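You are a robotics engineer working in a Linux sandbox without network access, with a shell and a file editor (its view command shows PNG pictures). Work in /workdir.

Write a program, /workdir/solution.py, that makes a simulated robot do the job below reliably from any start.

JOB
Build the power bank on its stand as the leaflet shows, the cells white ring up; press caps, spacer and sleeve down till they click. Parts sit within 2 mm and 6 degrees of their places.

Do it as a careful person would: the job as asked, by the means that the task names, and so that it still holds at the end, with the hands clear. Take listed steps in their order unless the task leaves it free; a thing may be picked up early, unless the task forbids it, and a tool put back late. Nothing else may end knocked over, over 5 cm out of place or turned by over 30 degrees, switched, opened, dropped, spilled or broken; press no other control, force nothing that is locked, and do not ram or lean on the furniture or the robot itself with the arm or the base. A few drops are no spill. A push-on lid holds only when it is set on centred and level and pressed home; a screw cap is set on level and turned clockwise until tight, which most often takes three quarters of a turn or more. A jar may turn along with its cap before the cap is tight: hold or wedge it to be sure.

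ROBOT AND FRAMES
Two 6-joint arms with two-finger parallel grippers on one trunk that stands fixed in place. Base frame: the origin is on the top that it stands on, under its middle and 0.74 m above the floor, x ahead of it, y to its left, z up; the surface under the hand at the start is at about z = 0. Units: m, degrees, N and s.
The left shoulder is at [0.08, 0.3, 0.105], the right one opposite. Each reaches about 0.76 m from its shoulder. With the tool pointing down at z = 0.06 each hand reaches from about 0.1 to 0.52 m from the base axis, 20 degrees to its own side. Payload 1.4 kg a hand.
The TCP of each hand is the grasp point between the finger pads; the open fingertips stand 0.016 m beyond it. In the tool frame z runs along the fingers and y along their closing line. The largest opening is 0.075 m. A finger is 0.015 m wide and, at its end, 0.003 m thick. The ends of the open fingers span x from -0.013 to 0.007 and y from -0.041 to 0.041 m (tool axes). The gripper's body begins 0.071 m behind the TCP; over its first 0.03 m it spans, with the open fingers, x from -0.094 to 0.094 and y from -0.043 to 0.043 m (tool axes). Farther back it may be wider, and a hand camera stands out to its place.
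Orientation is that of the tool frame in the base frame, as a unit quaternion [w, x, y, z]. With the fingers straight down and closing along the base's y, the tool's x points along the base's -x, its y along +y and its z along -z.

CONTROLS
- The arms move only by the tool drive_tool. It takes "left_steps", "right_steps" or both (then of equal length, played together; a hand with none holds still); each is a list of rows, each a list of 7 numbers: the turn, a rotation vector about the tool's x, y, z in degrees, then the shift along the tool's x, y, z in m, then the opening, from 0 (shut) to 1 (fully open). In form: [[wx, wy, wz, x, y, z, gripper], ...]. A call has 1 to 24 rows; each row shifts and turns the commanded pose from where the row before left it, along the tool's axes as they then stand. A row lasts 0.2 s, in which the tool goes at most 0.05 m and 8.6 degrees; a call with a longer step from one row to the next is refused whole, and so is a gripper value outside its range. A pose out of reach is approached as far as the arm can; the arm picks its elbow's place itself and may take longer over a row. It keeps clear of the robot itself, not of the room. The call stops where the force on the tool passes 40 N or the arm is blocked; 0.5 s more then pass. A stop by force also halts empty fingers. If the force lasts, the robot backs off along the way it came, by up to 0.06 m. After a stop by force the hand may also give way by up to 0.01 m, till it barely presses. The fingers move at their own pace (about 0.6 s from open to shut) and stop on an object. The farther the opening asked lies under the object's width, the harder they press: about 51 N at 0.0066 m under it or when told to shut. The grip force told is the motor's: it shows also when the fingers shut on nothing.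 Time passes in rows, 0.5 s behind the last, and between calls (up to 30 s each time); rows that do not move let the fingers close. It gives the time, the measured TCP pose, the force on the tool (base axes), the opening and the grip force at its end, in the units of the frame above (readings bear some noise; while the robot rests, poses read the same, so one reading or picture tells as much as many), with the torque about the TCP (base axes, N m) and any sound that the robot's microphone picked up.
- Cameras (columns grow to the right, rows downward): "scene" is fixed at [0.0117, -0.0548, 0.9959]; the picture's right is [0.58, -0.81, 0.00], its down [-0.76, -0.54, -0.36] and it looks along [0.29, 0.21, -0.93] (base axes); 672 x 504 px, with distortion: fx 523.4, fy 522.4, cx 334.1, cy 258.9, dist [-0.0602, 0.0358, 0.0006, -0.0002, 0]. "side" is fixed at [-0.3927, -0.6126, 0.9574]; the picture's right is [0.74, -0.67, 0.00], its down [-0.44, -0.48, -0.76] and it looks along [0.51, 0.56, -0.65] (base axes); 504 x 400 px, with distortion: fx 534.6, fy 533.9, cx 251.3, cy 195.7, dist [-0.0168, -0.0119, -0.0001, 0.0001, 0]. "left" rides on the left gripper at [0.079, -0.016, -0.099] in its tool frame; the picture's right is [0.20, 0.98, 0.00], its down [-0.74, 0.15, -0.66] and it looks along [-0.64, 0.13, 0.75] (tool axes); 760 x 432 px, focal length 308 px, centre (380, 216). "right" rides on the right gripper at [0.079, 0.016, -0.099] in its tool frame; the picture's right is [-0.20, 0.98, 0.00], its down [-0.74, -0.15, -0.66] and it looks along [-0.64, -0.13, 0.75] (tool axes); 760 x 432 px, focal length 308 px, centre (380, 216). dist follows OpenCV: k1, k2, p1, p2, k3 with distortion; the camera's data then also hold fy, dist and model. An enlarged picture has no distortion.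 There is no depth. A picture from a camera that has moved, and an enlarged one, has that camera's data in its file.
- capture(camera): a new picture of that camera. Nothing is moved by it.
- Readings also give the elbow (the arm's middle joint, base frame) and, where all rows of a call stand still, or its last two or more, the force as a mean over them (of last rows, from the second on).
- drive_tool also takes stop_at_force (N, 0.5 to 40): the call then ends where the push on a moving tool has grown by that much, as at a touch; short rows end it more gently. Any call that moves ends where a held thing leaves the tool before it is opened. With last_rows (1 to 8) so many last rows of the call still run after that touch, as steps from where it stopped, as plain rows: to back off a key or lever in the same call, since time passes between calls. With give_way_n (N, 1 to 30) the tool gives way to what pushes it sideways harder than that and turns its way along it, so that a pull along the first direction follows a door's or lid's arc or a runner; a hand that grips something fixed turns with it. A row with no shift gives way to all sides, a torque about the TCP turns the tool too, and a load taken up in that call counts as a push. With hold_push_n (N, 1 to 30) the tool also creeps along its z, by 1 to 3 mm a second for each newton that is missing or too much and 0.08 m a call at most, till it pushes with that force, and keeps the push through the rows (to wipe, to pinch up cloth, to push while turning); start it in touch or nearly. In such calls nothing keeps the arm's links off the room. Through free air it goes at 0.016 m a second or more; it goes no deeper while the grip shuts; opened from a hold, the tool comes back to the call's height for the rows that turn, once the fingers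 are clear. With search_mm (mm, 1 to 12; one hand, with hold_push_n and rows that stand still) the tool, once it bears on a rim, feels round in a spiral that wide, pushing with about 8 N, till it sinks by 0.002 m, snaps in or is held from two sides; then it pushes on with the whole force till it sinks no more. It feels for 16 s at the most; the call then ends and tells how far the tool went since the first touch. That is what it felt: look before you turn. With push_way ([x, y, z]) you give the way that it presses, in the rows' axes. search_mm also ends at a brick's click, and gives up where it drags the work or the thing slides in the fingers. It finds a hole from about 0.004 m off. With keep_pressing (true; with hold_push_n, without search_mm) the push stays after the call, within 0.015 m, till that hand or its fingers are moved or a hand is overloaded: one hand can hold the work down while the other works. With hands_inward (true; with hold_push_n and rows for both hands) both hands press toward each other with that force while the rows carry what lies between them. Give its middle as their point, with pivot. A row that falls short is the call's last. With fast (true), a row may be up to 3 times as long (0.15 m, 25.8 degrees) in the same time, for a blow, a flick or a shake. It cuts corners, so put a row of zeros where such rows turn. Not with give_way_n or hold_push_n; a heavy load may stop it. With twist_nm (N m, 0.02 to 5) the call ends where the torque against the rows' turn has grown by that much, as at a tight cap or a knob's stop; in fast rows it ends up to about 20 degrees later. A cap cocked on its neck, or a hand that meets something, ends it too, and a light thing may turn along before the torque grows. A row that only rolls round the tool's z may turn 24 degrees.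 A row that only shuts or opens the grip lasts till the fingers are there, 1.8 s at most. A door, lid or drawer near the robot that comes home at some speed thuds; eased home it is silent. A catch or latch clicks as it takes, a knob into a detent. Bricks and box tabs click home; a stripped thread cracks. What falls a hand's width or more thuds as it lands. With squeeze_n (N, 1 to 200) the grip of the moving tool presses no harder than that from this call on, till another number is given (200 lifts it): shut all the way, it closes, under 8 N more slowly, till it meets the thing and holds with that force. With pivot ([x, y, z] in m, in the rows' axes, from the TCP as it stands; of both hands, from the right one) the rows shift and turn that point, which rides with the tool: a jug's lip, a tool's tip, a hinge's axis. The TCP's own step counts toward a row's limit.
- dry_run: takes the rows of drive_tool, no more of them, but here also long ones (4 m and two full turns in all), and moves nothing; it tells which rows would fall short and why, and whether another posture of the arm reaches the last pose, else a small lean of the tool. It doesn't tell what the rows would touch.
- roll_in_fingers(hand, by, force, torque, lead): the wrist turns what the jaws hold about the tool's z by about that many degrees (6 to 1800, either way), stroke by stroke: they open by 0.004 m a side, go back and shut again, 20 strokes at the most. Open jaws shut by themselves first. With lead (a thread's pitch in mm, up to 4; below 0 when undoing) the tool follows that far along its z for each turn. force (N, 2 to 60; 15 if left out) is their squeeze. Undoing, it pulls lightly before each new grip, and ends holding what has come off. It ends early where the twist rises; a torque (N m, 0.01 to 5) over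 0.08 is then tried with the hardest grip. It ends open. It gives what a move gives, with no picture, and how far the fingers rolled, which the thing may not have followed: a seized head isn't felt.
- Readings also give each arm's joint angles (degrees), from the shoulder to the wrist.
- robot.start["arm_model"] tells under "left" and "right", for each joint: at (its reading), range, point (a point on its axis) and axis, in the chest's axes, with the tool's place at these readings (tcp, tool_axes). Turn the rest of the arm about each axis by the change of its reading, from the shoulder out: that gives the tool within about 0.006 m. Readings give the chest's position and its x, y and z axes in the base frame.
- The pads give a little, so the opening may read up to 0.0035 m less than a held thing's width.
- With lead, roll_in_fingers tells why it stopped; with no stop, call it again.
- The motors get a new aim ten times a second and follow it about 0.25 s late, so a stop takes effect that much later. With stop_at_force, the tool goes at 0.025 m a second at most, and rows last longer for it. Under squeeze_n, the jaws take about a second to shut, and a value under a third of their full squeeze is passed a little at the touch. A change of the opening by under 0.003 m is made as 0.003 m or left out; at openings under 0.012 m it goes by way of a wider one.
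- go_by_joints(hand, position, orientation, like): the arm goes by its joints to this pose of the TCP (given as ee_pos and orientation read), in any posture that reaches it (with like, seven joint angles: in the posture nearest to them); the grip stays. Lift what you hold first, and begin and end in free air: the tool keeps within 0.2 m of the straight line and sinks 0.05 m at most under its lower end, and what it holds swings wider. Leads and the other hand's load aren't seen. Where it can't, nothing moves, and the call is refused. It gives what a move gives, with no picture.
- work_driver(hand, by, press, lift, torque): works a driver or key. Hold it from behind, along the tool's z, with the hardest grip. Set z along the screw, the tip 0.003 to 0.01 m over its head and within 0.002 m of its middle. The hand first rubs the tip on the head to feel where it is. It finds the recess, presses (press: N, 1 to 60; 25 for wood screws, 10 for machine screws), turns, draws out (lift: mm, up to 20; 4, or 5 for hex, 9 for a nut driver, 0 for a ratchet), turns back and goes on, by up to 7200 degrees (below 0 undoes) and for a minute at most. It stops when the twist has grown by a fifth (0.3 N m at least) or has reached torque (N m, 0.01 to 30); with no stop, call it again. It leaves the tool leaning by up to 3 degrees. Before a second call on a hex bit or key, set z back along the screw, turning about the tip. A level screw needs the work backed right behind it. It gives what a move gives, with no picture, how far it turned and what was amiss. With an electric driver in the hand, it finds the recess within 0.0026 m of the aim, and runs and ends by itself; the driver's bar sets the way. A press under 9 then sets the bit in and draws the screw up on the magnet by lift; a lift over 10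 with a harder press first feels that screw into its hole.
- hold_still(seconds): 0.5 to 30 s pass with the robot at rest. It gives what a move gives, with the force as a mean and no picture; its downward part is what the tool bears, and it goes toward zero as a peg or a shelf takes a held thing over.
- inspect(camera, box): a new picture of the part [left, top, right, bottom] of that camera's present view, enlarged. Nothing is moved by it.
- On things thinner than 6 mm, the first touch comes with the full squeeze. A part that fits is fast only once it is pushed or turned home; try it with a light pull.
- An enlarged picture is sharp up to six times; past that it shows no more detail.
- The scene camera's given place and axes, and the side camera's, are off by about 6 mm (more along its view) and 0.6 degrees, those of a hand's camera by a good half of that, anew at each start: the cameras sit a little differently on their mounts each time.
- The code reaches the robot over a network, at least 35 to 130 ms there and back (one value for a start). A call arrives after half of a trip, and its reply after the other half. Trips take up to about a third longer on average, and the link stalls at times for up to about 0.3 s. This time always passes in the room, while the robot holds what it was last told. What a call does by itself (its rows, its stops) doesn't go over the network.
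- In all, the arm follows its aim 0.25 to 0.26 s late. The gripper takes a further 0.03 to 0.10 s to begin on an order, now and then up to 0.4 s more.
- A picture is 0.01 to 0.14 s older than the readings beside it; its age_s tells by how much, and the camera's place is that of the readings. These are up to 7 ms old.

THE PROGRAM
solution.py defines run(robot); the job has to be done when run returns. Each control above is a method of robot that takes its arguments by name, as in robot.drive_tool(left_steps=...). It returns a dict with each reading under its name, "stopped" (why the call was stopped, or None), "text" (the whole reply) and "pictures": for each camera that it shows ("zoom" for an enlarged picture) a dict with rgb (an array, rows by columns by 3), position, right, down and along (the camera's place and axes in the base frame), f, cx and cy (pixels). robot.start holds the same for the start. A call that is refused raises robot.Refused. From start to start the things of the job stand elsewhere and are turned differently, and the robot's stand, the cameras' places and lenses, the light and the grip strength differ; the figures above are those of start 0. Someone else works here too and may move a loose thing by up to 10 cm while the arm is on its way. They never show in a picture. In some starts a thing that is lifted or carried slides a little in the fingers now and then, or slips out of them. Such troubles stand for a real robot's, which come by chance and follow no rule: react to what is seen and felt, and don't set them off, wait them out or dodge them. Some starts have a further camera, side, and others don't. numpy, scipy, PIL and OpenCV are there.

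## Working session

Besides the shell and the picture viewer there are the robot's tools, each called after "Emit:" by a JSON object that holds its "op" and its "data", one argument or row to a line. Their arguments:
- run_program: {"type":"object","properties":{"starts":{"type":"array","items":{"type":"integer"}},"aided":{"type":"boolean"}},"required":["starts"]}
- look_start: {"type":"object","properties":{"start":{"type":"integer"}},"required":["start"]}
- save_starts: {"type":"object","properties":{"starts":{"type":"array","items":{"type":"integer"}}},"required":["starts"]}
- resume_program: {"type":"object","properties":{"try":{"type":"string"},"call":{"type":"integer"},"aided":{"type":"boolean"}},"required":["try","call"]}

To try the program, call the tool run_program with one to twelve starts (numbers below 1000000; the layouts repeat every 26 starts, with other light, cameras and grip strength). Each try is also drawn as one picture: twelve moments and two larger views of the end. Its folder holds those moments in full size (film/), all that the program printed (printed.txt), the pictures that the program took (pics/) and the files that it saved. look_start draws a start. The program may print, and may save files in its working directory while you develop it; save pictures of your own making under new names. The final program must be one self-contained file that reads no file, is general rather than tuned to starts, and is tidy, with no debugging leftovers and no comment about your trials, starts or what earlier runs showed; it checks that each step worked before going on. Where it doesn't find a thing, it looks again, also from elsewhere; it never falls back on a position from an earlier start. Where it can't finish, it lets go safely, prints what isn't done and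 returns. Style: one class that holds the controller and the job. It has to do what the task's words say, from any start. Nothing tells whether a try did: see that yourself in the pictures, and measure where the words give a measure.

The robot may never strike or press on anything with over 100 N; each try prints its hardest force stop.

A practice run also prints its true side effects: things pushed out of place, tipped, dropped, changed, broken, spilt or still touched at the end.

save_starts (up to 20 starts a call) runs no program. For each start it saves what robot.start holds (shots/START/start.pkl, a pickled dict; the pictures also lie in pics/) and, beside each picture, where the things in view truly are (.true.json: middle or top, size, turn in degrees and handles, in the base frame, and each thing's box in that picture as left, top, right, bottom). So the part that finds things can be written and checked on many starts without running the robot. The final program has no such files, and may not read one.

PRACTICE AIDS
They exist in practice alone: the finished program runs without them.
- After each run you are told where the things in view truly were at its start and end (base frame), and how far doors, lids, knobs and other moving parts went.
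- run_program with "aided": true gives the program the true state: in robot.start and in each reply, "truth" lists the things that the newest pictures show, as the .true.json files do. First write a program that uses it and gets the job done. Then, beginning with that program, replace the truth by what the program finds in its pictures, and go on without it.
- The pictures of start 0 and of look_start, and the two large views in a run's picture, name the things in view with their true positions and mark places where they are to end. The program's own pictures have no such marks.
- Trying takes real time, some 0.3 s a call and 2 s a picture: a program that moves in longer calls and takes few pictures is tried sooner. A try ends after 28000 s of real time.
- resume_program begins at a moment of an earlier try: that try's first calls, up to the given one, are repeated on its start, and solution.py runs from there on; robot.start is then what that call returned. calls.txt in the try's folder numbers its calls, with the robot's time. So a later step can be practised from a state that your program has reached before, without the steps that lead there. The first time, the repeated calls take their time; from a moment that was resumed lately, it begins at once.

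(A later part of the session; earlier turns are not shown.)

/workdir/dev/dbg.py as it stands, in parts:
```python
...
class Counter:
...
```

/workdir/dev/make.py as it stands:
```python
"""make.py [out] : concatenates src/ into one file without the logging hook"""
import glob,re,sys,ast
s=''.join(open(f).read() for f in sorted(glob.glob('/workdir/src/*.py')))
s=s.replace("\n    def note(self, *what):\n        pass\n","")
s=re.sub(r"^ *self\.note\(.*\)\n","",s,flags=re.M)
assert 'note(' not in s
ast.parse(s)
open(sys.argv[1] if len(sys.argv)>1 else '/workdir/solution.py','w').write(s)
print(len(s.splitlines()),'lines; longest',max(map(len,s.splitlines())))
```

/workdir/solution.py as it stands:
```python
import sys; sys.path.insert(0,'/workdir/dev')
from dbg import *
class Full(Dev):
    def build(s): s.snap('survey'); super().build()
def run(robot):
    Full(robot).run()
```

Emit:
{"op": "run_program", "data": {
  "starts": [136,137,138,139,140,141,142,143,144,145,146,147],
  "aided": true
}}

```text
start 136: the program ran to its end; ended at 1320 s after 840 calls; force stops 0; side effects: none; picture: runs/059_start136/film.png
truly, at the start (base frame, m): steel assembly stand middle [0.152, 0.047, 0.009], turned -100.0 degrees; copper contact plate middle [0.221, 0.375, 0.015], turned -111.0 degrees; purple round cell middle [0.408, -0.216, 0.033], turned -64.0 degrees; purple round cell middle [0.172, 0.18, 0.033], turned 27.0 degrees; purple round cell middle [0.311, 0.065, 0.033], turned 11.0 degrees; purple round cell middle [0.445, 0.039, 0.033], turned -39.0 degrees; purple round cell middle [0.435, 0.179, 0.033], turned 121.0 degrees; red cell bridge middle [0.249, 0.29, 0.013], turned -104.0 degrees; green charger board middle [0.325, 0.335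, 0.018], turned -111.0 degrees; black foot cap middle [0.169, 0.395, 0.018], turned -111.0 degrees; white cell spacer middle [0.404, 0.132, 0.011], turned -174.0 degrees; blue metal sleeve middle [0.448, -0.114, 0.015], turned 77.0 degrees; grey top cap middle [0.13, -0.125, 0.004], turned 173.0 degrees; orange dust cap middle [0.142, -0.066, 0.005], turned 106.0 degrees; orange dust cap middle [0.294, 0.007, 0.005], turned 112.0 degrees; teal phone back middle [0.324, -0.39, 0.031], turned -90.0 degrees
truly, at the end (base frame, m): steel assembly stand middle [0.152, 0.047, 0.009], turned -100.0 degrees; copper contact plate middle [0.152, 0.047, 0.021], turned 80.0 degrees; purple round cell middle [0.148, 0.027, 0.055], turned -35.0 degrees; purple round cell middle [0.145, 0.006, 0.055], turned 17.0 degrees; purple round cell middle [0.156, 0.068, 0.055], turned 4.0 degrees; purple round cell middle [0.152, 0.047, 0.055], turned 61.0 degrees; red cell bridge middle [0.152, 0.047, 0.087], turned -100.0 degrees; green charger board middle [0.151, 0.047, 0.095], turned 80.0 degrees; black foot cap middle [0.152, 0.047, 0.019], turned 80.0 degrees; white cell spacer middle [0.152, 0.047, 0.032], turned 80.0 degrees; blue metal sleeve middle [0.152, 0.047, 0.062], turned 80.0 degrees; grey top cap middle [0.152, 0.047, 0.105], turned 80.0 degrees; orange dust cap middle [0.147, 0.022, 0.108], turned 80.0 degrees; orange dust cap middle [0.156, 0.073, 0.108], turned 81.0 degrees; long parts board middle [0.243, 0.366, 0.007], turned -111.0 degrees; teal phone back middle [0.324, -0.39, 0.031], turned -90.0 degrees
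foot cap: the left arm was stopped: stopped in row 6 (left hand): the held thing left the tool; the commanded pose is now the measured one
cell: the left arm was stopped: stopped in row 6 (left hand): the held thing left the tool; the commanded pose is now the measured one
cell: the right arm was stopped: stopped in row 5 (right hand): the held thing left the tool; the commanded pose is now the measured one
board: the left arm was stopped: stopped in row 3 (left hand): the held thing left the tool; the commanded pose is now the measured one
board: the board was not gripped well
board: the board was not gripped well
board: the board is not where it was
The power bank is built.

start 137: the program ran to its end; ended at 948 s after 566 calls; force stops 0; side effects: none; picture: runs/059_start137/film.png
truly, at the start (base frame, m): steel assembly stand middle [0.318, 0.161, 0.009], turned -81.0 degrees; copper contact plate middle [0.313, 0.38, 0.015], turned -100.0 degrees; purple round cell middle [0.403, 0.179, 0.033], turned 179.0 degrees; purple round cell middle [0.423, -0.139, 0.033], turned -53.0 degrees; purple round cell middle [0.296, 0.011, 0.033], turned -2.0 degrees; purple round cell middle [0.207, 0.113, 0.033], turned -73.0 degrees; purple round cell middle [0.188, 0.162, 0.033], turned 14.0 degrees; red cell bridge middle [0.368, 0.37, 0.013], turned -100.0 degrees; green charger board middle [0.423, 0.36, 0.018], turned -100.0 degrees; black foot cap middle [0.258, 0.389, 0.018], turned -100.0 degrees; white cell spacer middle [0.195, -0.037, 0.011], turned -93.0 degrees; blue metal sleeve middle [0.456, 0.192, 0.043], turned -101.0 degrees; grey top cap middle [0.149, -0.167, 0.004], turned -111.0 degrees; orange dust cap middle [0.25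, -0.141, 0.005], turned -69.0 degrees; orange dust cap middle [0.099, 0.118, 0.005], turned -65.0 degrees; long parts board middle [0.341, 0.375, 0.007], turned -100.0 degrees
truly, at the end (base frame, m): steel assembly stand middle [0.318, 0.161, 0.009], turned -81.0 degrees; copper contact plate middle [0.319, 0.161, 0.021], turned 99.0 degrees; purple round cell middle [0.319, 0.161, 0.055], turned -131.0 degrees; purple round cell middle [0.315, 0.181, 0.055], turned 58.0 degrees; purple round cell middle [0.325, 0.119, 0.055], turned 8.0 degrees; purple round cell middle [0.322, 0.14, 0.055], turned 81.0 degrees; red cell bridge middle [0.319, 0.161, 0.087], turned 99.0 degrees; green charger board middle [0.319, 0.161, 0.095], turned 99.0 degrees; black foot cap middle [0.318, 0.161, 0.019], turned 99.0 degrees; white cell spacer middle [0.318, 0.161, 0.032], turned -81.0 degrees; blue metal sleeve middle [0.318, 0.161, 0.062], turned 99.0 degrees; grey top cap middle [0.318, 0.161, 0.105], turned -81.0 degrees; orange dust cap middle [0.323, 0.135, 0.108], turned -81.0 degrees; orange dust cap middle [0.314, 0.186, 0.108], turned -81.0 degrees; long parts board middle [0.341, 0.375, 0.007], turned -100.0 degrees; teal phone back middle [0.324, -0.39, 0.031], turned -90.0 degrees
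dust cap: the dust cap is not where it was let go
The power bank is built.

start 138: the program ran to its end; ended at 1021 s after 651 calls; force stops 0; side effects: none; picture: runs/059_start138/film.png
truly, at the start (base frame, m): steel assembly stand middle [0.333, 0.049, 0.009], turned -94.0 degrees; copper contact plate middle [0.297, 0.247, 0.015], turned -95.0 degrees; purple round cell middle [-0.005, -0.161, 0.033], turned -149.0 degrees; purple round cell middle [0.153, -0.16, 0.033], turned -177.0 degrees; purple round cell middle [0.276, -0.065, 0.033], turned 93.0 degrees; purple round cell middle [0.141, 0.006, 0.033], turned 80.0 degrees; purple round cell middle [0.446, -0.124, 0.033], turned 169.0 degrees; red cell bridge middle [0.361, 0.216, 0.013], turned 78.0 degrees; green charger board middle [0.409, 0.238, 0.018], turned -95.0 degrees; black foot cap middle [0.241, 0.252, 0.018], turned -95.0 degrees; white cell spacer middle [0.442, -0.025, 0.011], turned -117.0 degrees; blue metal sleeve middle [0.193, -0.277, 0.015], turned 87.0 degrees; grey top cap middle [0.294, -0.188, 0.004], turned -88.0 degrees; orange dust cap middle [0.216, 0.065, 0.005], turned 85.0 degrees; orange dust cap middle [0.182, 0.052, 0.005], turned -18.0 degrees; long parts board middle [0.325, 0.245, 0.007], turned -95.0 degrees
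truly, at the end (base frame, m): steel assembly stand middle [0.333, 0.049, 0.009], turned -94.0 degrees; copper contact plate middle [0.332, 0.049, 0.021], turned -95.0 degrees; purple round cell middle [0.336, 0.091, 0.055], turned -69.0 degrees; purple round cell middle [0.333, 0.05, 0.055], turned 170.0 degrees; purple round cell middle [0.331, 0.029, 0.055], turned 45.0 degrees; purple round cell middle [0.329, 0.008, 0.055], turned -39.0 degrees; red cell bridge middle [0.332, 0.05, 0.087], turned 86.0 degrees; green charger board middle [0.333, 0.049, 0.095], turned -94.0 degrees; black foot cap middle [0.333, 0.049, 0.019], turned 86.0 degrees; white cell spacer middle [0.333, 0.049, 0.032], turned -94.0 degrees; blue metal sleeve middle [0.333, 0.049, 0.062], turned 86.0 degrees; grey top cap middle [0.333, 0.049, 0.105], turned -94.0 degrees; orange dust cap middle [0.331, 0.023, 0.108], turned 86.0 degrees; orange dust cap middle [0.335, 0.075, 0.108], turned -94.0 degrees; long parts board middle [0.325, 0.244, 0.007], turned -95.0 degrees; teal phone back middle [0.324, -0.49, 0.031], turned -90.0 degrees
plate: the left arm was stopped: stopped in row 24 (left hand): the held thing left the tool; the commanded pose is now the measured one
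plate: the plate was not gripped well
plate: the left fingers have landed on something
plate: the plate was not gripped well
The power bank is built.

start 139: the program ran to its end; ended at 840 s after 512 calls; force stops 0; side effects: none; picture: runs/059_start139/film.png
truly, at the start (base frame, m): steel assembly stand middle [0.172, 0.127, 0.009], turned -121.0 degrees; copper contact plate middle [0.31, 0.319, 0.015], turned -95.0 degrees; purple round cell middle [0.274, 0.178, 0.033], turned 35.0 degrees; purple round cell middle [0.123, -0.041, 0.033], turned 92.0 degrees; purple round cell middle [0.258, -0.184, 0.033], turned 173.0 degrees; purple round cell middle [0.444, -0.098, 0.033], turned 151.0 degrees; purple round cell middle [0.278, -0.11, 0.033], turned -120.0 degrees; red cell bridge middle [0.149, 0.386, 0.008], turned 14.0 degrees; green charger board middle [0.422, 0.31, 0.018], turned -95.0 degrees; black foot cap middle [0.255, 0.324, 0.018], turned -95.0 degrees; white cell spacer middle [0.367, 0.149, 0.011], turned -124.0 degrees; blue metal sleeve middle [0.428, 0.021, 0.015], turned 91.0 degrees; grey top cap middle [0.249, -0.042, 0.004], turned 3.0 degrees; orange dust cap middle [0.126, -0.117, 0.005], turned 121.0 degrees; orange dust cap middle [0.372, -0.208, 0.005], turned 31.0 degrees; long parts board middle [0.338, 0.317, 0.007], turned -95.0 degrees
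truly, at the end (base frame, m): steel assembly stand middle [0.172, 0.127, 0.009], turned -121.0 degrees; copper contact plate middle [0.172, 0.127, 0.021], turned -122.0 degrees; purple round cell middle [0.151, 0.091, 0.055], turned -150.0 degrees; purple round cell middle [0.161, 0.109, 0.055], turned 80.0 degrees; purple round cell middle [0.172, 0.127, 0.055], turned 70.0 degrees; red cell bridge middle [0.172, 0.127, 0.087], turned 59.0 degrees; green charger board middle [0.172, 0.127, 0.095], turned -121.0 degrees; black foot cap middle [0.172, 0.127, 0.019], turned 59.0 degrees; white cell spacer middle [0.172, 0.127, 0.032], turned 59.0 degrees; blue metal sleeve middle [0.172, 0.127, 0.062], turned 59.0 degrees; grey top cap middle [0.172, 0.127, 0.105], turned -121.0 degrees; orange dust cap middle [0.158, 0.105, 0.108], turned 58.0 degrees; orange dust cap middle [0.185, 0.149, 0.108], turned 58.0 degrees; long parts board middle [0.338, 0.317, 0.007], turned -95.0 degrees; teal phone back middle [0.324, -0.39, 0.031], turned -90.0 degrees; new socket board middle [0.289, -0.255, 0.015], turned -90.0 degrees
bridge: the left arm would meet the robot
The power bank is built.

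start 140: the program ran to its end; ended at 912 s after 559 calls; force stops 0; side effects: none; picture: runs/059_start140/film.png
truly, at the start (base frame, m): steel assembly stand middle [0.262, 0.122, 0.009], turned -85.0 degrees; copper contact plate middle [0.302, 0.368, 0.015], turned -53.0 degrees; purple round cell middle [0.118, 0.03, 0.033], turned -153.0 degrees; purple round cell middle [0.18, 0.074, 0.033], turned -110.0 degrees; purple round cell middle [0.182, 0.208, 0.033], turned 80.0 degrees; purple round cell middle [0.174, -0.012, 0.033], turned -126.0 degrees; purple round cell middle [0.453, 0.039, 0.033], turned -120.0 degrees; red cell bridge middle [0.405, 0.158, 0.008], turned 144.0 degrees; green charger board middle [0.392, 0.434, 0.018], turned -53.0 degrees; black foot cap middle [0.257, 0.334, 0.018], turned -53.0 degrees; white cell spacer middle [0.113, -0.132, 0.011], turned 118.0 degrees; blue metal sleeve middle [0.464, -0.068, 0.043], turned -90.0 degrees; grey top cap middle [0.224, -0.12, 0.004], turned 56.0 degrees; orange dust cap middle [0.231, -0.035, 0.005], turned -17.0 degrees; orange dust cap middle [0.411, -0.184, 0.005], turned -3.0 degrees; teal phone back middle [0.324, -0.39, 0.031], turned -90.0 degrees
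truly, at the end (base frame, m): steel assembly stand middle [0.262, 0.122, 0.009], turned -85.0 degrees; copper contact plate middle [0.262, 0.122, 0.021], turned 94.0 degrees; purple round cell middle [0.262, 0.121, 0.055], turned -105.0 degrees; purple round cell middle [0.26, 0.143, 0.055], turned -27.0 degrees; purple round cell middle [0.265, 0.08, 0.055], turned 124.0 degrees; purple round cell middle [0.258, 0.164, 0.055], turned 105.0 degrees; purple round cell middle [0.264, 0.101, 0.055], turned -160.0 degrees; red cell bridge middle [0.262, 0.122, 0.087], turned 95.0 degrees; green charger board middle [0.262, 0.122, 0.095], turned -85.0 degrees; black foot cap middle [0.262, 0.122, 0.019], turned 95.0 degrees; white cell spacer middle [0.262, 0.122, 0.032], turned 95.0 degrees; blue metal sleeve middle [0.262, 0.122, 0.062], turned -85.0 degrees; grey top cap middle [0.262, 0.122, 0.105], turned 95.0 degrees; orange dust cap middle [0.26, 0.148, 0.108], turned -85.0 degrees; orange dust cap middle [0.264, 0.096, 0.108], turned 95.0 degrees; long parts board middle [0.324, 0.384, 0.007], turned -53.0 degrees
cell: the left arm was stopped: stopped in row 7 (left hand): the held thing left the tool; the commanded pose is now the measured one
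cell: the right arm has no clear way
dust cap: the stand is not in sight
The power bank is built.

start 141: the program ran to its end; ended at 964 s after 591 calls; force stops 0; side effects: none; picture: runs/059_start141/film.png
truly, at the start (base frame, m): steel assembly stand middle [0.307, 0.039, 0.009], turned -77.0 degrees; copper contact plate middle [0.314, 0.237, 0.015], turned -96.0 degrees; purple round cell middle [0.444, 0.08, 0.033], turned -127.0 degrees; purple round cell middle [0.296, -0.225, 0.033], turned 2.0 degrees; purple round cell middle [0.415, 0.005, 0.033], turned 12.0 degrees; purple round cell middle [0.434, -0.038, 0.033], turned -55.0 degrees; purple round cell middle [0.216, 0.029, 0.033], turned -154.0 degrees; red cell bridge middle [0.14, 0.122, 0.008], turned 100.0 degrees; green charger board middle [0.426, 0.226, 0.018], turned -96.0 degrees; black foot cap middle [0.258, 0.242, 0.018], turned -96.0 degrees; white cell spacer middle [0.302, -0.145, 0.011], turned -89.0 degrees; blue metal sleeve middle [0.474, -0.193, 0.015], turned -30.0 degrees; grey top cap middle [0.172, -0.197, 0.004], turned 101.0 degrees; orange dust cap middle [0.228, -0.272, 0.005], turned -16.0 degrees; orange dust cap middle [0.139, 0.038, 0.005], turned 136.0 degrees; long parts board middle [0.342, 0.234, 0.007], turned -96.0 degrees
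truly, at the end (base frame, m): steel assembly stand middle [0.307, 0.039, 0.009], turned -77.0 degrees; copper contact plate middle [0.307, 0.039, 0.021], turned 103.0 degrees; purple round cell middle [0.312, 0.019, 0.055], turned -178.0 degrees; purple round cell middle [0.298, 0.08, 0.055], turned -10.0 degrees; purple round cell middle [0.302, 0.06, 0.055], turned 171.0 degrees; purple round cell middle [0.316, -0.002, 0.055], turned 116.0 degrees; red cell bridge middle [0.307, 0.039, 0.087], turned 103.0 degrees; green charger board middle [0.307, 0.039, 0.095], turned -77.0 degrees; black foot cap middle [0.307, 0.039, 0.019], turned 103.0 degrees; white cell spacer middle [0.307, 0.039, 0.032], turned -77.0 degrees; blue metal sleeve middle [0.307, 0.039, 0.062], turned 103.0 degrees; grey top cap middle [0.307, 0.039, 0.105], turned 103.0 degrees; orange dust cap middle [0.313, 0.014, 0.108], turned 104.0 degrees; orange dust cap middle [0.301, 0.064, 0.108], turned 102.0 degrees; long parts board middle [0.342, 0.234, 0.007], turned -96.0 degrees; teal phone back middle [0.324, -0.49, 0.031], turned -90.0 degrees
cell: the left arm was stopped: stopped in row 6 (left hand): the held thing left the tool; the commanded pose is now the measured one
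bridge: the left arm was stopped: stopped in row 7 (left hand): the held thing left the tool; the commanded pose is now the measured one
bridge: the right arm was stopped: stopped in row 6 (right hand): the held thing left the tool; the commanded pose is now the measured one
The power bank is built.

start 142: the program ran to its end; ended at 886 s after 540 calls; force stops 0; side effects: none; picture: runs/059_start142/film.png
truly, at the start (base frame, m): steel assembly stand middle [0.3, 0.054, 0.009], turned -86.0 degrees; copper contact plate middle [0.289, 0.25, 0.015], turned -79.0 degrees; purple round cell middle [0.375, -0.334, 0.033], turned -40.0 degrees; purple round cell middle [0.448, 0.116, 0.033], turned 129.0 degrees; purple round cell middle [0.461, 0.014, 0.033], turned -138.0 degrees; purple round cell middle [0.289, -0.227, 0.033], turned 108.0 degrees; purple round cell middle [0.157, -0.133, 0.033], turned 105.0 degrees; red cell bridge middle [0.114, 0.181, 0.008], turned -105.0 degrees; green charger board middle [0.399, 0.271, 0.018], turned -79.0 degrees; black foot cap middle [0.234, 0.24, 0.018], turned -79.0 degrees; white cell spacer middle [0.207, -0.143, 0.011], turned -87.0 degrees; blue metal sleeve middle [0.468, -0.231, 0.015], turned -60.0 degrees; grey top cap middle [0.129, 0.036, 0.004], turned 1.0 degrees; orange dust cap middle [0.185, -0.039, 0.005], turned 155.0 degrees; orange dust cap middle [0.404, 0.048, 0.005], turned -66.0 degrees; long parts board middle [0.317, 0.256, 0.007], turned -79.0 degrees
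truly, at the end (base frame, m): steel assembly stand middle [0.3, 0.053, 0.009], turned -86.0 degrees; copper contact plate middle [0.3, 0.053, 0.021], turned 94.0 degrees; purple round cell middle [0.299, 0.075, 0.055], turned -53.0 degrees; purple round cell middle [0.303, 0.012, 0.055], turned 61.0 degrees; purple round cell middle [0.3, 0.053, 0.055], turned 173.0 degrees; purple round cell middle [0.302, 0.033, 0.055], turned -7.0 degrees; red cell bridge middle [0.3, 0.053, 0.087], turned -86.0 degrees; green charger board middle [0.3, 0.053, 0.095], turned 94.0 degrees; black foot cap middle [0.3, 0.053, 0.019], turned 94.0 degrees; white cell spacer middle [0.3, 0.053, 0.032], turned -86.0 degrees; blue metal sleeve middle [0.3, 0.053, 0.062], turned 94.0 degrees; grey top cap middle [0.3, 0.053, 0.105], turned 94.0 degrees; orange dust cap middle [0.298, 0.079, 0.108], turned 93.0 degrees; orange dust cap middle [0.302, 0.027, 0.108], turned -88.0 degrees; long parts board middle [0.317, 0.256, 0.007], turned -79.0 degrees; teal phone back middle [0.324, -0.49, 0.031], turned -90.0 degrees
cell: the right arm was stopped: stopped in row 6 (right hand): the held thing left the tool; the commanded pose is now the measured one
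cell: the left arm was stopped: stopped in row 6 (left hand): the held thing left the tool; the commanded pose is now the measured one
The power bank is built.

start 143: the program ran to its end; ended at 885 s after 549 calls; force stops 0; side effects: none; picture: runs/059_start143/film.png
truly, at the start (base frame, m): steel assembly stand middle [0.32, 0.365, 0.009], turned -83.0 degrees; copper contact plate middle [0.284, 0.54, 0.015], turned -88.0 degrees; purple round cell middle [0.415, 0.171, 0.033], turned -16.0 degrees; purple round cell middle [0.463, 0.354, 0.033], turned 68.0 degrees; purple round cell middle [0.237, 0.084, 0.033], turned -167.0 degrees; purple round cell middle [0.299, 0.093, 0.033], turned 53.0 degrees; purple round cell middle [0.139, 0.125, 0.033], turned 67.0 degrees; red cell bridge middle [0.059, 0.49, 0.008], turned 117.0 degrees; green charger board middle [0.396, 0.544, 0.018], turned -88.0 degrees; black foot cap middle [0.228, 0.538, 0.018], turned -88.0 degrees; white cell spacer middle [0.406, 0.316, 0.011], turned -86.0 degrees; blue metal sleeve middle [0.421, 0.042, 0.015], turned 88.0 degrees; grey top cap middle [0.186, 0.245, 0.004], turned 5.0 degrees; orange dust cap middle [0.169, 0.165, 0.005], turned -176.0 degrees; orange dust cap middle [0.465, 0.149, 0.005], turned 39.0 degrees; teal phone back middle [0.324, -0.19, 0.031], turned -90.0 degrees
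truly, at the end (base frame, m): steel assembly stand middle [0.32, 0.365, 0.009], turned -83.0 degrees; purple round cell middle [0.317, 0.386, 0.055], turned -5.0 degrees; purple round cell middle [0.315, 0.407, 0.055], turned -97.0 degrees; purple round cell middle [0.32, 0.366, 0.055], turned -166.0 degrees; purple round cell middle [0.323, 0.345, 0.055], turned 33.0 degrees; purple round cell middle [0.325, 0.324, 0.055], turned 158.0 degrees; red cell bridge middle [0.32, 0.365, 0.087], turned 97.0 degrees; green charger board middle [0.32, 0.366, 0.095], turned -84.0 degrees; black foot cap middle [0.32, 0.365, 0.019], turned -83.0 degrees; white cell spacer middle [0.32, 0.365, 0.032], turned 97.0 degrees; blue metal sleeve middle [0.32, 0.365, 0.062], turned -83.0 degrees; grey top cap middle [0.32, 0.365, 0.105], turned -83.0 degrees; orange dust cap middle [0.323, 0.34, 0.108], turned 96.0 degrees; orange dust cap middle [0.317, 0.391, 0.108], turned 96.0 degrees; black cell holder middle [0.354, 0.155, 0.008], turned -90.0 degrees; new socket board middle [0.289, -0.055, 0.015], turned -90.0 degrees
bridge: the bridge is not where it was
sleeve: the left arm would meet the robot
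top cap: the left arm was stopped: stopped in row 11 (left hand): the held thing left the tool; the commanded pose is now the measured one
The power bank is built.

start 144: the program ran to its end; ended at 809 s after 490 calls; force stops 0; side effects: none; picture: runs/059_start144/film.png
truly, at the start (base frame, m): steel assembly stand middle [0.387, 0.164, 0.009], turned 84.0 degrees; copper contact plate middle [0.279, 0.372, 0.015], turned -98.0 degrees; purple round cell middle [0.167, 0.035, 0.033], turned 60.0 degrees; purple round cell middle [0.112, 0.144, 0.033], turned -146.0 degrees; purple round cell middle [0.263, -0.089, 0.033], turned -26.0 degrees; purple round cell middle [0.255, 0.216, 0.033], turned -69.0 degrees; purple round cell middle [0.165, -0.006, 0.033], turned -172.0 degrees; red cell bridge middle [0.212, 0.123, 0.008], turned -124.0 degrees; green charger board middle [0.39, 0.356, 0.018], turned -98.0 degrees; black foot cap middle [0.224, 0.38, 0.018], turned -98.0 degrees; white cell spacer middle [0.133, -0.195, 0.011], turned -72.0 degrees; blue metal sleeve middle [0.409, -0.179, 0.015], turned -156.0 degrees; grey top cap middle [0.248, -0.026, 0.004], turned -90.0 degrees; orange dust cap middle [0.084, 0.064, 0.005], turned -157.0 degrees; orange dust cap middle [0.089, -0.11, 0.005], turned -156.0 degrees; teal phone back middle [0.324, -0.39, 0.031], turned -90.0 degrees
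truly, at the end (base frame, m): steel assembly stand middle [0.387, 0.164, 0.009], turned 84.0 degrees; copper contact plate middle [0.387, 0.164, 0.021], turned -97.0 degrees; purple round cell middle [0.387, 0.164, 0.055], turned -74.0 degrees; purple round cell middle [0.385, 0.143, 0.055], turned 57.0 degrees; purple round cell middle [0.383, 0.122, 0.055], turned -129.0 degrees; purple round cell middle [0.389, 0.185, 0.055], turned 87.0 degrees; purple round cell middle [0.392, 0.205, 0.055], turned -103.0 degrees; red cell bridge middle [0.387, 0.164, 0.087], turned -96.0 degrees; green charger board middle [0.387, 0.163, 0.095], turned -96.0 degrees; black foot cap middle [0.387, 0.164, 0.019], turned -96.0 degrees; white cell spacer middle [0.387, 0.164, 0.032], turned -96.0 degrees; blue metal sleeve middle [0.387, 0.164, 0.062], turned -96.0 degrees; grey top cap middle [0.387, 0.164, 0.105], turned -96.0 degrees; orange dust cap middle [0.39, 0.19, 0.108], turned -96.0 degrees; orange dust cap middle [0.384, 0.138, 0.108], turned -95.0 degrees; long parts board middle [0.307, 0.368, 0.007], turned -98.0 degrees
The power bank is built.

start 145: the program ran to its end; ended at 1527 s after 935 calls; force stops 0; side effects: none; picture: runs/059_start145/film.png
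truly, at the start (base frame, m): steel assembly stand middle [0.336, 0.365, 0.009], turned -88.0 degrees; copper contact plate middle [0.295, 0.535, 0.015], turned -90.0 degrees; purple round cell middle [0.249, 0.339, 0.033], turned -53.0 degrees; purple round cell middle [0.419, 0.155, 0.033], turned 44.0 degrees; purple round cell middle [0.213, 0.297, 0.033], turned -76.0 degrees; purple round cell middle [0.417, 0.345, 0.033], turned 153.0 degrees; purple round cell middle [0.179, 0.137, 0.033], turned -27.0 degrees; red cell bridge middle [0.087, 0.548, 0.008], turned -58.0 degrees; green charger board middle [0.407, 0.535, 0.018], turned -90.0 degrees; black foot cap middle [0.239, 0.535, 0.018], turned -90.0 degrees; white cell spacer middle [0.15, 0.221, 0.011], turned 16.0 degrees; blue metal sleeve middle [0.446, 0.042, 0.015], turned -91.0 degrees; grey top cap middle [0.176, 0.408, 0.004], turned 170.0 degrees; orange dust cap middle [0.448, 0.254, 0.005], turned 22.0 degrees; orange dust cap middle [0.289, 0.142, 0.005], turned 78.0 degrees; teal phone back middle [0.324, -0.19, 0.031], turned -90.0 degrees
truly, at the end (base frame, m): steel assembly stand middle [0.333, 0.365, 0.009], turned -89.0 degrees; copper contact plate middle [0.333, 0.365, 0.021], turned -89.0 degrees; purple round cell middle [0.332, 0.407, 0.055], turned 148.0 degrees; purple round cell middle [0.332, 0.386, 0.055], turned 69.0 degrees; purple round cell middle [0.333, 0.344, 0.055], turned 161.0 degrees; purple round cell middle [0.333, 0.365, 0.055], turned 21.0 degrees; purple round cell middle [0.334, 0.323, 0.055], turned 4.0 degrees; red cell bridge middle [0.333, 0.365, 0.087], turned -88.0 degrees; green charger board middle [0.333, 0.365, 0.095], turned -88.0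 degrees; black foot cap middle [0.333, 0.365, 0.019], turned -89.0 degrees; white cell spacer middle [0.333, 0.365, 0.032], turned 92.0 degrees; blue metal sleeve middle [0.333, 0.365, 0.062], turned 92.0 degrees; grey top cap middle [0.333, 0.365, 0.105], turned -89.0 degrees; orange dust cap middle [0.333, 0.339, 0.108], turned 91.0 degrees; orange dust cap middle [0.332, 0.391, 0.108], turned -89.0 degrees; black cell holder middle [0.354, 0.155, 0.008], turned -90.0 degrees
cell: the cell is not where it was
cell: the left arm was stopped: stopped in row 12 (left hand): the held thing left the tool; the commanded pose is now the measured one
top cap: the left arm was stopped: stopped in row 7 (left hand): the held thing left the tool; the commanded pose is now the measured one
top cap: the top cap was not gripped well
top cap: a place cannot be seen from close by
top cap: the top cap was not gripped well
top cap: the top cap was not gripped well
dust cap: the dust cap is not where it was
dust cap: the dust cap is not where it was set down
dust cap: the left arm would meet the robot
The power bank is built.

start 146: the program ran to its end; ended at 880 s after 544 calls; force stops 0; side effects: none; picture: runs/059_start146/film.png
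truly, at the start (base frame, m): steel assembly stand middle [0.304, 0.161, 0.009], turned 86.0 degrees; copper contact plate middle [0.255, 0.384, 0.015], turned -103.0 degrees; purple round cell middle [0.381, 0.106, 0.033], turned -54.0 degrees; purple round cell middle [0.182, -0.1, 0.033], turned 134.0 degrees; purple round cell middle [0.392, 0.027, 0.033], turned -114.0 degrees; purple round cell middle [0.225, 0.063, 0.033], turned -160.0 degrees; purple round cell middle [0.152, 0.043, 0.033], turned 115.0 degrees; red cell bridge middle [0.436, 0.208, 0.008], turned 132.0 degrees; green charger board middle [0.364, 0.359, 0.018], turned -103.0 degrees; black foot cap middle [0.2, 0.396, 0.018], turned -103.0 degrees; white cell spacer middle [0.184, 0.127, 0.011], turned 1.0 degrees; blue metal sleeve middle [0.466, -0.094, 0.015], turned -67.0 degrees; grey top cap middle [0.248, -0.074, 0.004], turned -81.0 degrees; orange dust cap middle [0.175, 0.172, 0.005], turned -11.0 degrees; orange dust cap middle [0.273, 0.012, 0.005], turned 151.0 degrees; teal phone back middle [0.324, -0.39, 0.031], turned -90.0 degrees
truly, at the end (base frame, m): steel assembly stand middle [0.304, 0.162, 0.009], turned 86.0 degrees; copper contact plate middle [0.303, 0.162, 0.021], turned 86.0 degrees; purple round cell middle [0.304, 0.162, 0.055], turned -38.0 degrees; purple round cell middle [0.305, 0.183, 0.055], turned 30.0 degrees; purple round cell middle [0.306, 0.203, 0.055], turned -79.0 degrees; purple round cell middle [0.301, 0.12, 0.055], turned -131.0 degrees; purple round cell middle [0.302, 0.141, 0.055], turned 143.0 degrees; red cell bridge middle [0.304, 0.162, 0.087], turned 86.0 degrees; green charger board middle [0.304, 0.162, 0.095], turned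 86.0 degrees; black foot cap middle [0.304, 0.162, 0.019], turned 86.0 degrees; white cell spacer middle [0.304, 0.162, 0.032], turned -94.0 degrees; blue metal sleeve middle [0.304, 0.162, 0.062], turned -94.0 degrees; grey top cap middle [0.304, 0.162, 0.105], turned -94.0 degrees; orange dust cap middle [0.302, 0.136, 0.108], turned -95.0 degrees; orange dust cap middle [0.306, 0.188, 0.108], turned 86.0 degrees; long parts board middle [0.282, 0.378, 0.007], turned -103.0 degrees
dust cap: the dust cap is not where it was
dust cap: the dust cap is not home
The power bank is built.

start 147: the program ran to its end; ended at 819 s after 503 calls; force stops 0; side effects: none; picture: runs/059_start147/film.png
truly, at the start (base frame, m): steel assembly stand middle [0.316, 0.056, 0.009], turned -85.0 degrees; copper contact plate middle [0.292, 0.254, 0.015], turned -80.0 degrees; purple round cell middle [0.364, -0.271, 0.033], turned 102.0 degrees; purple round cell middle [0.215, -0.145, 0.033], turned 77.0 degrees; purple round cell middle [0.173, -0.006, 0.033], turned -48.0 degrees; purple round cell middle [0.204, -0.066, 0.033], turned 178.0 degrees; purple round cell middle [0.471, -0.191, 0.033], turned -58.0 degrees; red cell bridge middle [0.431, 0.077, 0.008], turned 57.0 degrees; green charger board middle [0.402, 0.275, 0.018], turned -80.0 degrees; black foot cap middle [0.237, 0.244, 0.018], turned -80.0 degrees; white cell spacer middle [0.109, -0.146, 0.011], turned 47.0 degrees; blue metal sleeve middle [0.428, -0.094, 0.015], turned -85.0 degrees; grey top cap middle [0.083, 0.078, 0.004], turned 81.0 degrees; orange dust cap middle [0.132, -0.053, 0.005], turned -57.0 degrees; orange dust cap middle [0.206, 0.057, 0.005], turned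 -15.0 degrees; long parts board middle [0.319, 0.259, 0.007], turned -80.0 degrees
truly, at the end (base frame, m): steel assembly stand middle [0.316, 0.056, 0.009], turned -85.0 degrees; copper contact plate middle [0.316, 0.056, 0.021], turned 95.0 degrees; purple round cell middle [0.312, 0.098, 0.055], turned 89.0 degrees; purple round cell middle [0.316, 0.057, 0.055], turned 59.0 degrees; purple round cell middle [0.32, 0.015, 0.055], turned -105.0 degrees; purple round cell middle [0.318, 0.036, 0.055], turned 137.0 degrees; purple round cell middle [0.314, 0.077, 0.055], turned 14.0 degrees; red cell bridge middle [0.316, 0.057, 0.087], turned 95.0 degrees; green charger board middle [0.316, 0.057, 0.095], turned -85.0 degrees; black foot cap middle [0.316, 0.056, 0.019], turned 95.0 degrees; white cell spacer middle [0.316, 0.056, 0.032], turned 95.0 degrees; blue metal sleeve middle [0.316, 0.056, 0.062], turned -85.0 degrees; grey top cap middle [0.316, 0.056, 0.105], turned 95.0 degrees; orange dust cap middle [0.319, 0.031, 0.108], turned -85.0 degrees; orange dust cap middle [0.314, 0.082, 0.108], turned -86.0 degrees; long parts board middle [0.319, 0.259, 0.007], turned -80.0 degrees
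The power bank is built.
```

```bash
cd /workdir && for s in 136 137 138 139 140 141 142 143 144 145 146 147; do echo -n "$s: "; awk '/SNAP cell4/{f=1} /SNAP cell5/{f=0} f&&/TRUE cell/' runs/059_start$s/log.txt | sed 's/.*TRUE cell//; s/yaw [-0-9.]*//' | tr '\n' ';' | cut -c1-260; echo; done; grep -n "TROUBLE\|LOST\|IDENT\|TRUTH\|fitted\|PLAN dust" runs/059_start137/log.txt | tail -12 | cut -c1-170;  grep -n "TROUBLE\|LOST\|IDENT\|TRUTH\|fitted dust\|PLAN dust" runs/059_start146/log.txt | tail -14 | cut -c1-170
```

```text
136:  [-42.6 -0.4 55.0] [0.022, 0.087]  tilt 0; [20.4 -0.5 55.0] [0.022, 0.087]  tilt 0; [41.6 0.2 55.0] [0.022, 0.087]  tilt 0; [-21.2 -0.7 55.0] [0.022, 0.087]  tilt 0; [-1.0 -0.2 55.0] [0.022, 0.087]  tilt 0;

137:  [0.2 1.0 55.0] [0.022, 0.087]  tilt 0; [-41.4 0.5 55.0] [0.022, 0.087]  tilt 0; [-21.2 0.3 55.0] [0.022, 0.087]  tilt 0; [42.6 0.3 55.0] [0.022, 0.087]  tilt 0; [21.4 0.7 55.0] [0.022, 0.087]  tilt 0;

138:  [-42.1 0.1 55.0] [0.022, 0.087]  tilt 0; [-1.0 -0.1 55.0] [0.022, 0.087]  tilt 0; [20.1 -0.6 55.0] [0.022, 0.087]  tilt 0; [41.1 -0.1 55.0] [0.022, 0.087]  tilt 0; [-21.0 -0.5 55.0] [0.022, 0.087]  tilt 0;

139:  [41.7 0.5 55.0] [0.022, 0.087]  tilt 0; [21.1 -0.2 55.0] [0.022, 0.087]  tilt 0; [-21.1 0.2 55.0] [0.022, 0.087]  tilt 0; [-41.7 -0.5 55.0] [0.022, 0.087]  tilt 0; [-0.0 0.0 55.0] [0.022, 0.087]  tilt 0;

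140:  [1.0 -0.1 55.0] [0.022, 0.087]  tilt 0; [-21.1 -0.2 55.0] [0.022, 0.087]  tilt 0; [42.1 -0.7 55.0] [0.022, 0.087]  tilt 0; [-42.2 -0.3 55.0] [0.022, 0.087]  tilt 0; [22.0 -0.9 55.0] [0.022, 0.087]  tilt 0;

141:  [20.6 0.4 55.0] [0.022, 0.087]  tilt 0; [-42.0 0.5 55.0] [0.022, 0.087]  tilt 0; [-21.6 -0.1 55.0] [0.022, 0.087]  tilt 0; [-0.0 0.0 55.0] [0.022, 0.087]  tilt 0; [42.0 -0.5 55.0] [0.022, 0.087]  tilt 0;

142:  [-22.0 0.5 55.0] [0.022, 0.087]  tilt 0; [41.1 0.1 55.0] [0.022, 0.087]  tilt 0; [0.0 0.0 55.0] [0.022, 0.087]  tilt 0; [-42.1 -0.1 55.0] [0.022, 0.087]  tilt 0; [20.1 0.6 55.0] [0.022, 0.087]  tilt 0;

143:  [-21.2 -0.4 55.0] [0.022, 0.087]  tilt 0; [-42.3 0.2 55.0] [0.022, 0.087]  tilt 0; [-1.0 0.1 55.0] [0.022, 0.087]  tilt 0; [20.2 0.5 55.0] [0.022, 0.087]  tilt 0; [41.3 -0.0 55.0] [0.022, 0.087]  tilt 0;

144:  [0.0 0.0 55.0] [0.022, 0.087]  tilt 0; [-21.1 -0.2 55.0] [0.022, 0.087]  tilt 0; [-42.2 -0.4 55.0] [0.022, 0.087]  tilt 0; [21.1 0.2 55.0] [0.022, 0.087]  tilt 0; [42.3 -0.6 55.0] [0.022, 0.087]  tilt 0;

145:  [-42.0 -0.5 55.0] [0.022, 0.087]  tilt 0; [-21.0 -0.3 55.0] [0.022, 0.087]  tilt 0; [21.0 0.3 55.0] [0.022, 0.087]  tilt 0; [1.0 -0.0 55.0] [0.022, 0.087]  tilt 0; [42.0 -0.5 55.0] [0.022, 0.087]  tilt 0;

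146:  [0.0 0.0 55.0] [0.022, 0.087]  tilt 0; [21.0 0.5 55.0] [0.022, 0.087]  tilt 0; [41.0 0.9 55.0] [0.022, 0.087]  tilt 0; [-42.1 0.1 55.0] [0.022, 0.087]  tilt 0; [-21.1 0.5 55.0] [0.022, 0.087]  tilt 0;

147:  [-42.2 -0.3 55.0] [0.022, 0.087]  tilt 0; [-1.0 0.1 55.0] [0.022, 0.087]  tilt 0; [41.2 0.4 55.0] [0.022, 0.087]  tilt 0; [20.1 0.2 55.0] [0.022, 0.087]  tilt 0; [-21.1 -0.2 55.0] [0.022, 0.087]  tilt 0;

856:391 PLAN dust cap [94 119 0] tilt 0 left w12 skew [0 0] tip [0 0 5] lean 0 roll -0 cost 0.0 seat 26/-1
907:418 LOST dust cap [309 191 109]
908:418 TROUBLE the dust cap is not where it was let go
925:   TRUTH dust cap [315 188 114] z [0.106, 0.122] yaw -77.0 tilt 80 | est [311 192 111] yaw -89 tilt 63
948:437 IDENT True
949:   TRUTH dust cap [315 188 114] z [0.106, 0.122] yaw -77.0 tilt 80 | est [309 192 113] yaw -75 tilt 80
950:437 PLAN dust cap [250 -139 -0] tilt 0 left w12 skew [0 0] tip [0 0 6] lean 10 roll 0 cost 2.7 seat -26/-1
1013:478 fitted dust cap True 1
1017:478 PLAN dust cap [314 194 112] tilt 80 left w20 skew [0 0] tip [0 0 6] lean 49 roll 8 cost 17.5 aside
1052:504 PLAN dust cap [201 167 3] tilt 59 left w20 skew [0 0] tip [0 0 6] lean -29 roll -0 cost 17.8 aside
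1076:528 PLAN dust cap [200 158 -0] tilt 0 left w12 skew [0 0] tip [0 0 6] lean -10 roll -0 cost 0.8 seat 26/1
1134:565 fitted dust cap True 1
813:375 PLAN dust cap [161 171 0] tilt 0 left w12 skew [0 0] tip [0 0 5] lean -0 roll -0 cost 0.0 seat -26/-1
822:380 LOST dust cap [160 161 5]
823:380 TROUBLE the dust cap is not where it was
841:   TRUTH dust cap [186 87 5] z [-0.003, 0.012] yaw -70.0 tilt 58 | est [170 86 3] yaw -81 tilt 25
870:402 IDENT True
871:   TRUTH dust cap [186 87 5] z [-0.003, 0.012] yaw -70.0 tilt 58 | est [170 87 5] yaw -72 tilt 58
872:402 PLAN dust cap [256 8 -0] tilt 0 left w12 skew [0 0] tip [0 0 5] lean -0 roll -0 cost 0.0 seat -26/-1
910:424 fitted dust cap False 0
911:424 TROUBLE the dust cap is not home
920:438 PLAN dust cap [288 133 107] tilt 2 left w12 skew [0 0] tip [0 0 6] lean -12 roll -0 cost 0.5 seat 26/1
980:477 fitted dust cap True 1
983:477 PLAN dust cap [174 87 3] tilt 57 left w20 skew [0 0] tip [0 0 6] lean 27 roll 0 cost 12.2 aside
1018:508 PLAN dust cap [171 100 0] tilt 0 left w12 skew [0 0] tip [0 0 6] lean -10 roll 0 cost 0.5 seat -26/1
1069:543 fitted dust cap True 1
```

```bash
cd /workdir && grep -n "TROUBLE\|LOST\|IDENT\|TRUTH\|WAYOUT\|PLAN top\|PLAN dust\|width top\|width dust\|fitted [dt]" runs/059_start145/log.txt | tail -50 | cut -c1-170; echo; grep -n -B14 -A3 "not in sight" runs/059_start140/log.txt | cut -c1-170
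```

```text
1179:544 WAYOUT top cap 46.44 None None
1201:558 width top cap 0.00
1203:560 LOST top cap [398 356 4]
1204:560 TROUBLE the top cap was not gripped well
1222:   TRUTH top cap [388 362 4] z [0.0, 0.007] yaw 91.0 tilt 180 | est [400 355 4] yaw -90 tilt 179
1251:581 IDENT True
1252:   TRUTH top cap [388 362 4] z [0.0, 0.007] yaw 91.0 tilt 180 | est [398 355 4] yaw -90 tilt 179
1253:581 PLAN top cap [398 355 7] tilt 179 left w29 skew [-15 18] tip [0 -0 5] lean 5 roll 17 cost 62.8 aside
1254:581 WAYOUT top cap 37.84 left [-16 58 0]
1268:589 LOST top cap [385 412 4]
1286:   TRUTH top cap [387 369 4] z [0.0, 0.007] yaw 91.0 tilt 180 | est [399 359 4] yaw -90 tilt 177
1315:609 IDENT True
1316:   TRUTH top cap [387 369 4] z [0.0, 0.007] yaw 91.0 tilt 180 | est [400 362 4] yaw -91 tilt 179
1317:609 PLAN top cap [400 362 7] tilt 179 left w29 skew [-15 18] tip [0 -0 5] lean 6 roll 17 cost 66.4 aside
1318:609 WAYOUT top cap 34.66 left [0 60 0]
1330:618 LOST top cap [399 422 4]
1347:   TRUTH top cap [393 419 4] z [0.0, 0.007] yaw 93.0 tilt 180 | est [408 412 4] yaw 94 tilt 171
1368:638 IDENT True
1369:   TRUTH top cap [393 419 4] z [0.0, 0.007] yaw 93.0 tilt 180 | est [407 411 4] yaw 91 tilt 179
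1370:638 PLAN top cap [407 411 7] tilt 179 left w29 skew [0 0] tip [32 -0 5] lean -10 roll 1 cost 45.9 aside
1371:638 WAYOUT top cap 14.63 None None
1390:650 width top cap 28.60
1409:665 width top cap 29.00
1420:677 PLAN top cap [232 42 0] tilt 0 left w29 skew [0 0] tip [0 0 4] lean -0 roll 0 cost 0.4 seat 0/1
1433:688 width top cap 28.80
1481:717 fitted top cap True 1
1484:717 PLAN dust cap [294 138 -0] tilt 0 left w12 skew [0 0] tip [0 0 6] lean 10 roll -0 cost 0.5 seat 26/1
1494:725 width dust cap 11.00
1543:758 fitted dust cap True 1
1546:758 PLAN dust cap [457 246 -0] tilt 0 left w12 skew [0 0] tip [0 0 6] lean 20 roll 0 cost 2.7 seat -26/1
1551:760 LOST dust cap [457 246 4]
1552:760 TROUBLE the dust cap is not where it was
1567:   TRUTH dust cap [443 353 5] z [-0.003, 0.012] yaw 98.0 tilt 58 | est [455 345 4] yaw -89 tilt 56
1596:781 IDENT True
1597:   TRUTH dust cap [443 353 5] z [-0.003, 0.012] yaw 98.0 tilt 58 | est [455 344 5] yaw -84 tilt 58
1598:781 PLAN dust cap [459 345 3] tilt 58 left w12 skew [30 0] tip [0 0 4] lean 5 roll 29 cost 20.4 aside
1620:796 width dust cap 10.10
1632:807 LOST dust cap [231 372 5]
1633:807 TROUBLE the dust cap is not where it was set down
1648:   TRUTH dust cap [218 372 5] z [-0.003, 0.012] yaw -119.0 tilt 58 | est [232 370 5] yaw -132 tilt 70
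1685:827 IDENT True
1686:   TRUTH dust cap [218 372 5] z [-0.003, 0.012] yaw -119.0 tilt 58 | est [230 371 5] yaw 60 tilt 58
1687:827 PLAN dust cap [227 373 3] tilt 58 left w20 skew [-15 0] tip [0 0 7] lean 2 roll 15 cost 23.7 aside
1703:841 width dust cap 19.40
1717:854 PLAN dust cap [232 373 3] tilt 59 left w20 skew [0 0] tip [0 0 6] lean -29 roll -0 cost 18.0 aside
1728:862 width dust cap 19.00
1734:866 TROUBLE the left arm would meet the robot
1750:888 PLAN dust cap [231 367 -0] tilt 0 left w12 skew [0 0] tip [0 0 5] lean 0 roll 0 cost 4.0 seat -26/1
1762:898 width dust cap 11.30
1813:933 fitted dust cap True 1

1031-482 observe dust cap right f1230 OK m0.96 s1.00 [-0.8 0.5 0.3 -0.1 0.0 -0.2]
1032-483    mv r 6 t802 d [0.2 1.3 1.9 -3.1 0.3 0.1] miss [-0.16 0.14 0.32 -0.54 0.30 0.13] F [1.1 0.2 0.2]
1033-483 lowered [0.53 0.02 2.01 -0.25 0.05 0.29]
1034-484    mv r 13 t805 d [0.0 -0.3 0.0 0.0 0.0 0.0] miss [-0.10 0.24 0.00 -0.10 -0.10 -0.10] F [-0.5 -0.4 0.8]
1035-484 lowered [-0.51 -0.68 1.66 -0.20 -0.18 0.31]
1036-485    mv r 13 t809 d [0.0 -0.2 0.0 0.0 0.0 0.0] miss [-0.20 -0.07 0.00 0.00 0.00 0.00] F [0.3 0.1 0.3]
1037-485 lowered [-1.95 -1.67 0.23 -0.25 -0.45 0.53]
1038-486 width dust cap 10.80
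1039-487    mv r 6 t813 d [0.0 -1.8 -3.6 5.5 0.0 -0.0] miss [0.00 -0.17 0.14 0.24 0.00 0.00] F [-0.4 -0.3 -1.4]
1040-487 route right 0.0 [20 14 4 69 25 -25 69 25 -25]
1041-489    mv r 30 t820 d [49.2 9.4 -40.2 31.2 16.5 -47.0] miss [0.11 -0.08 0.62 0.22 -0.02 0.49] F [-0.8 -3.2 -0.7]
1042-490 observe dust cap right f1230 OK m0.93 s0.51 [2.1 -0.1 -0.7 0.5 -0.5 0.3]
1043-491 observe top cap right f307 NO m0.51 s0.97 [6.0 2.9 3.3 0.4 0.0 -0.8]
1044-491 observe sleeve right f307 NO m0.51 s0.62 [1.5 -2.8 2.6 -0.1 -0.4 0.3]
1045:491 TROUBLE the stand is not in sight
1046-491 route right 0.0 [69 25 -25 21 14 3 21 16 14]
1047-493    mv r 30 t828 d [-48.7 -8.8 38.7 -30.5 -17.1 46.8] miss [0.16 0.37 -0.54 0.65 -0.56 0.10] F [0.9 0.5 1.3]
1048-494 observe dust cap right f1230 OK m0.95 s0.49 [0.8 -0.1 -0.8 0.8 -0.4 -0.1]
```

```bash
cd /workdir && python3 dev/make.py /tmp/final.py && cp /tmp/final.py dev/fallback_059.py && python3 - <<'EOF'
import ast,re,collections
s=open('/tmp/final.py').read(); t=ast.parse(s)
names=[]
for n in t.body:
    if isinstance(n,(ast.FunctionDef,ast.ClassDef)): names.append(n.name)
    if isinstance(n,ast.ClassDef): names+=[m.name for m in n.body if isinstance(m,ast.FunctionDef)]
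    if isinstance(n,ast.Assign):
        for x in n.targets: names+=[y.id for y in ast.walk(x) if isinstance(y,ast.Name)]
    if isinstance(n,(ast.Import,ast.ImportFrom)): names+=[a.asname or a.name for a in n.names]
print('unused',[n for n in names if len(re.findall(r'\b'+n+r'\b',s))<2])
# unused locals / args
for f in ast.walk(t):
    if isinstance(f,ast.FunctionDef):
        st={x.id for x in ast.walk(f) if isinstance(x,ast.Name) and isinstance(x.ctx,ast.Store)}|{a.arg for a in f.args.args}
        ld={x.id for x in ast.walk(f) if isinstance(x,ast.Name) and isinstance(x.ctx,ast.Load)}
        u=st-ld-{'_','self'}
        if u: print(f.name,u)
c=collections.Counter(len(l)//10*10 for l in s.splitlines()); print(sorted(c.items())[-7:])
EOF
awk 'length>120' /tmp/final.py | wc -l; awk 'length>130' /tmp/final.py | wc -l; python3 -m pyflakes /tmp/final.py 2>&1 | head; python3 -m black --version 2>&1 | head -1; grep -n "#" /tmp/final.py | grep -v "# ---"
```

```text
2582 lines; longest 172
unused ['__init__']
turning_spot {'cost'}
[(90, 153), (100, 176), (110, 122), (120, 49), (130, 12), (140, 1), (170, 1)]
58
11
python3.13: No module named pyflakes
python3.13: No module named black
272:FALLEN_MODELS = {**MODELS, 'board': board(LIGHT)}  # the walls of the ports are only bright when they face up
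510:# Ranges of log(red / green), log(blue / green) and brightness.
557:    if kind == 'cell':  # from above, little but its white top shows
869:# Where there is no room for a straight grip, the fingers come askew, and the part gives way as they close.
883:# The sleeve is too wide to be gripped as it lies. One finger dips into an open end, under the upper wall,
884:# and tips it up about its far edge till the wall is in line with the fingers and can be pinched.
```

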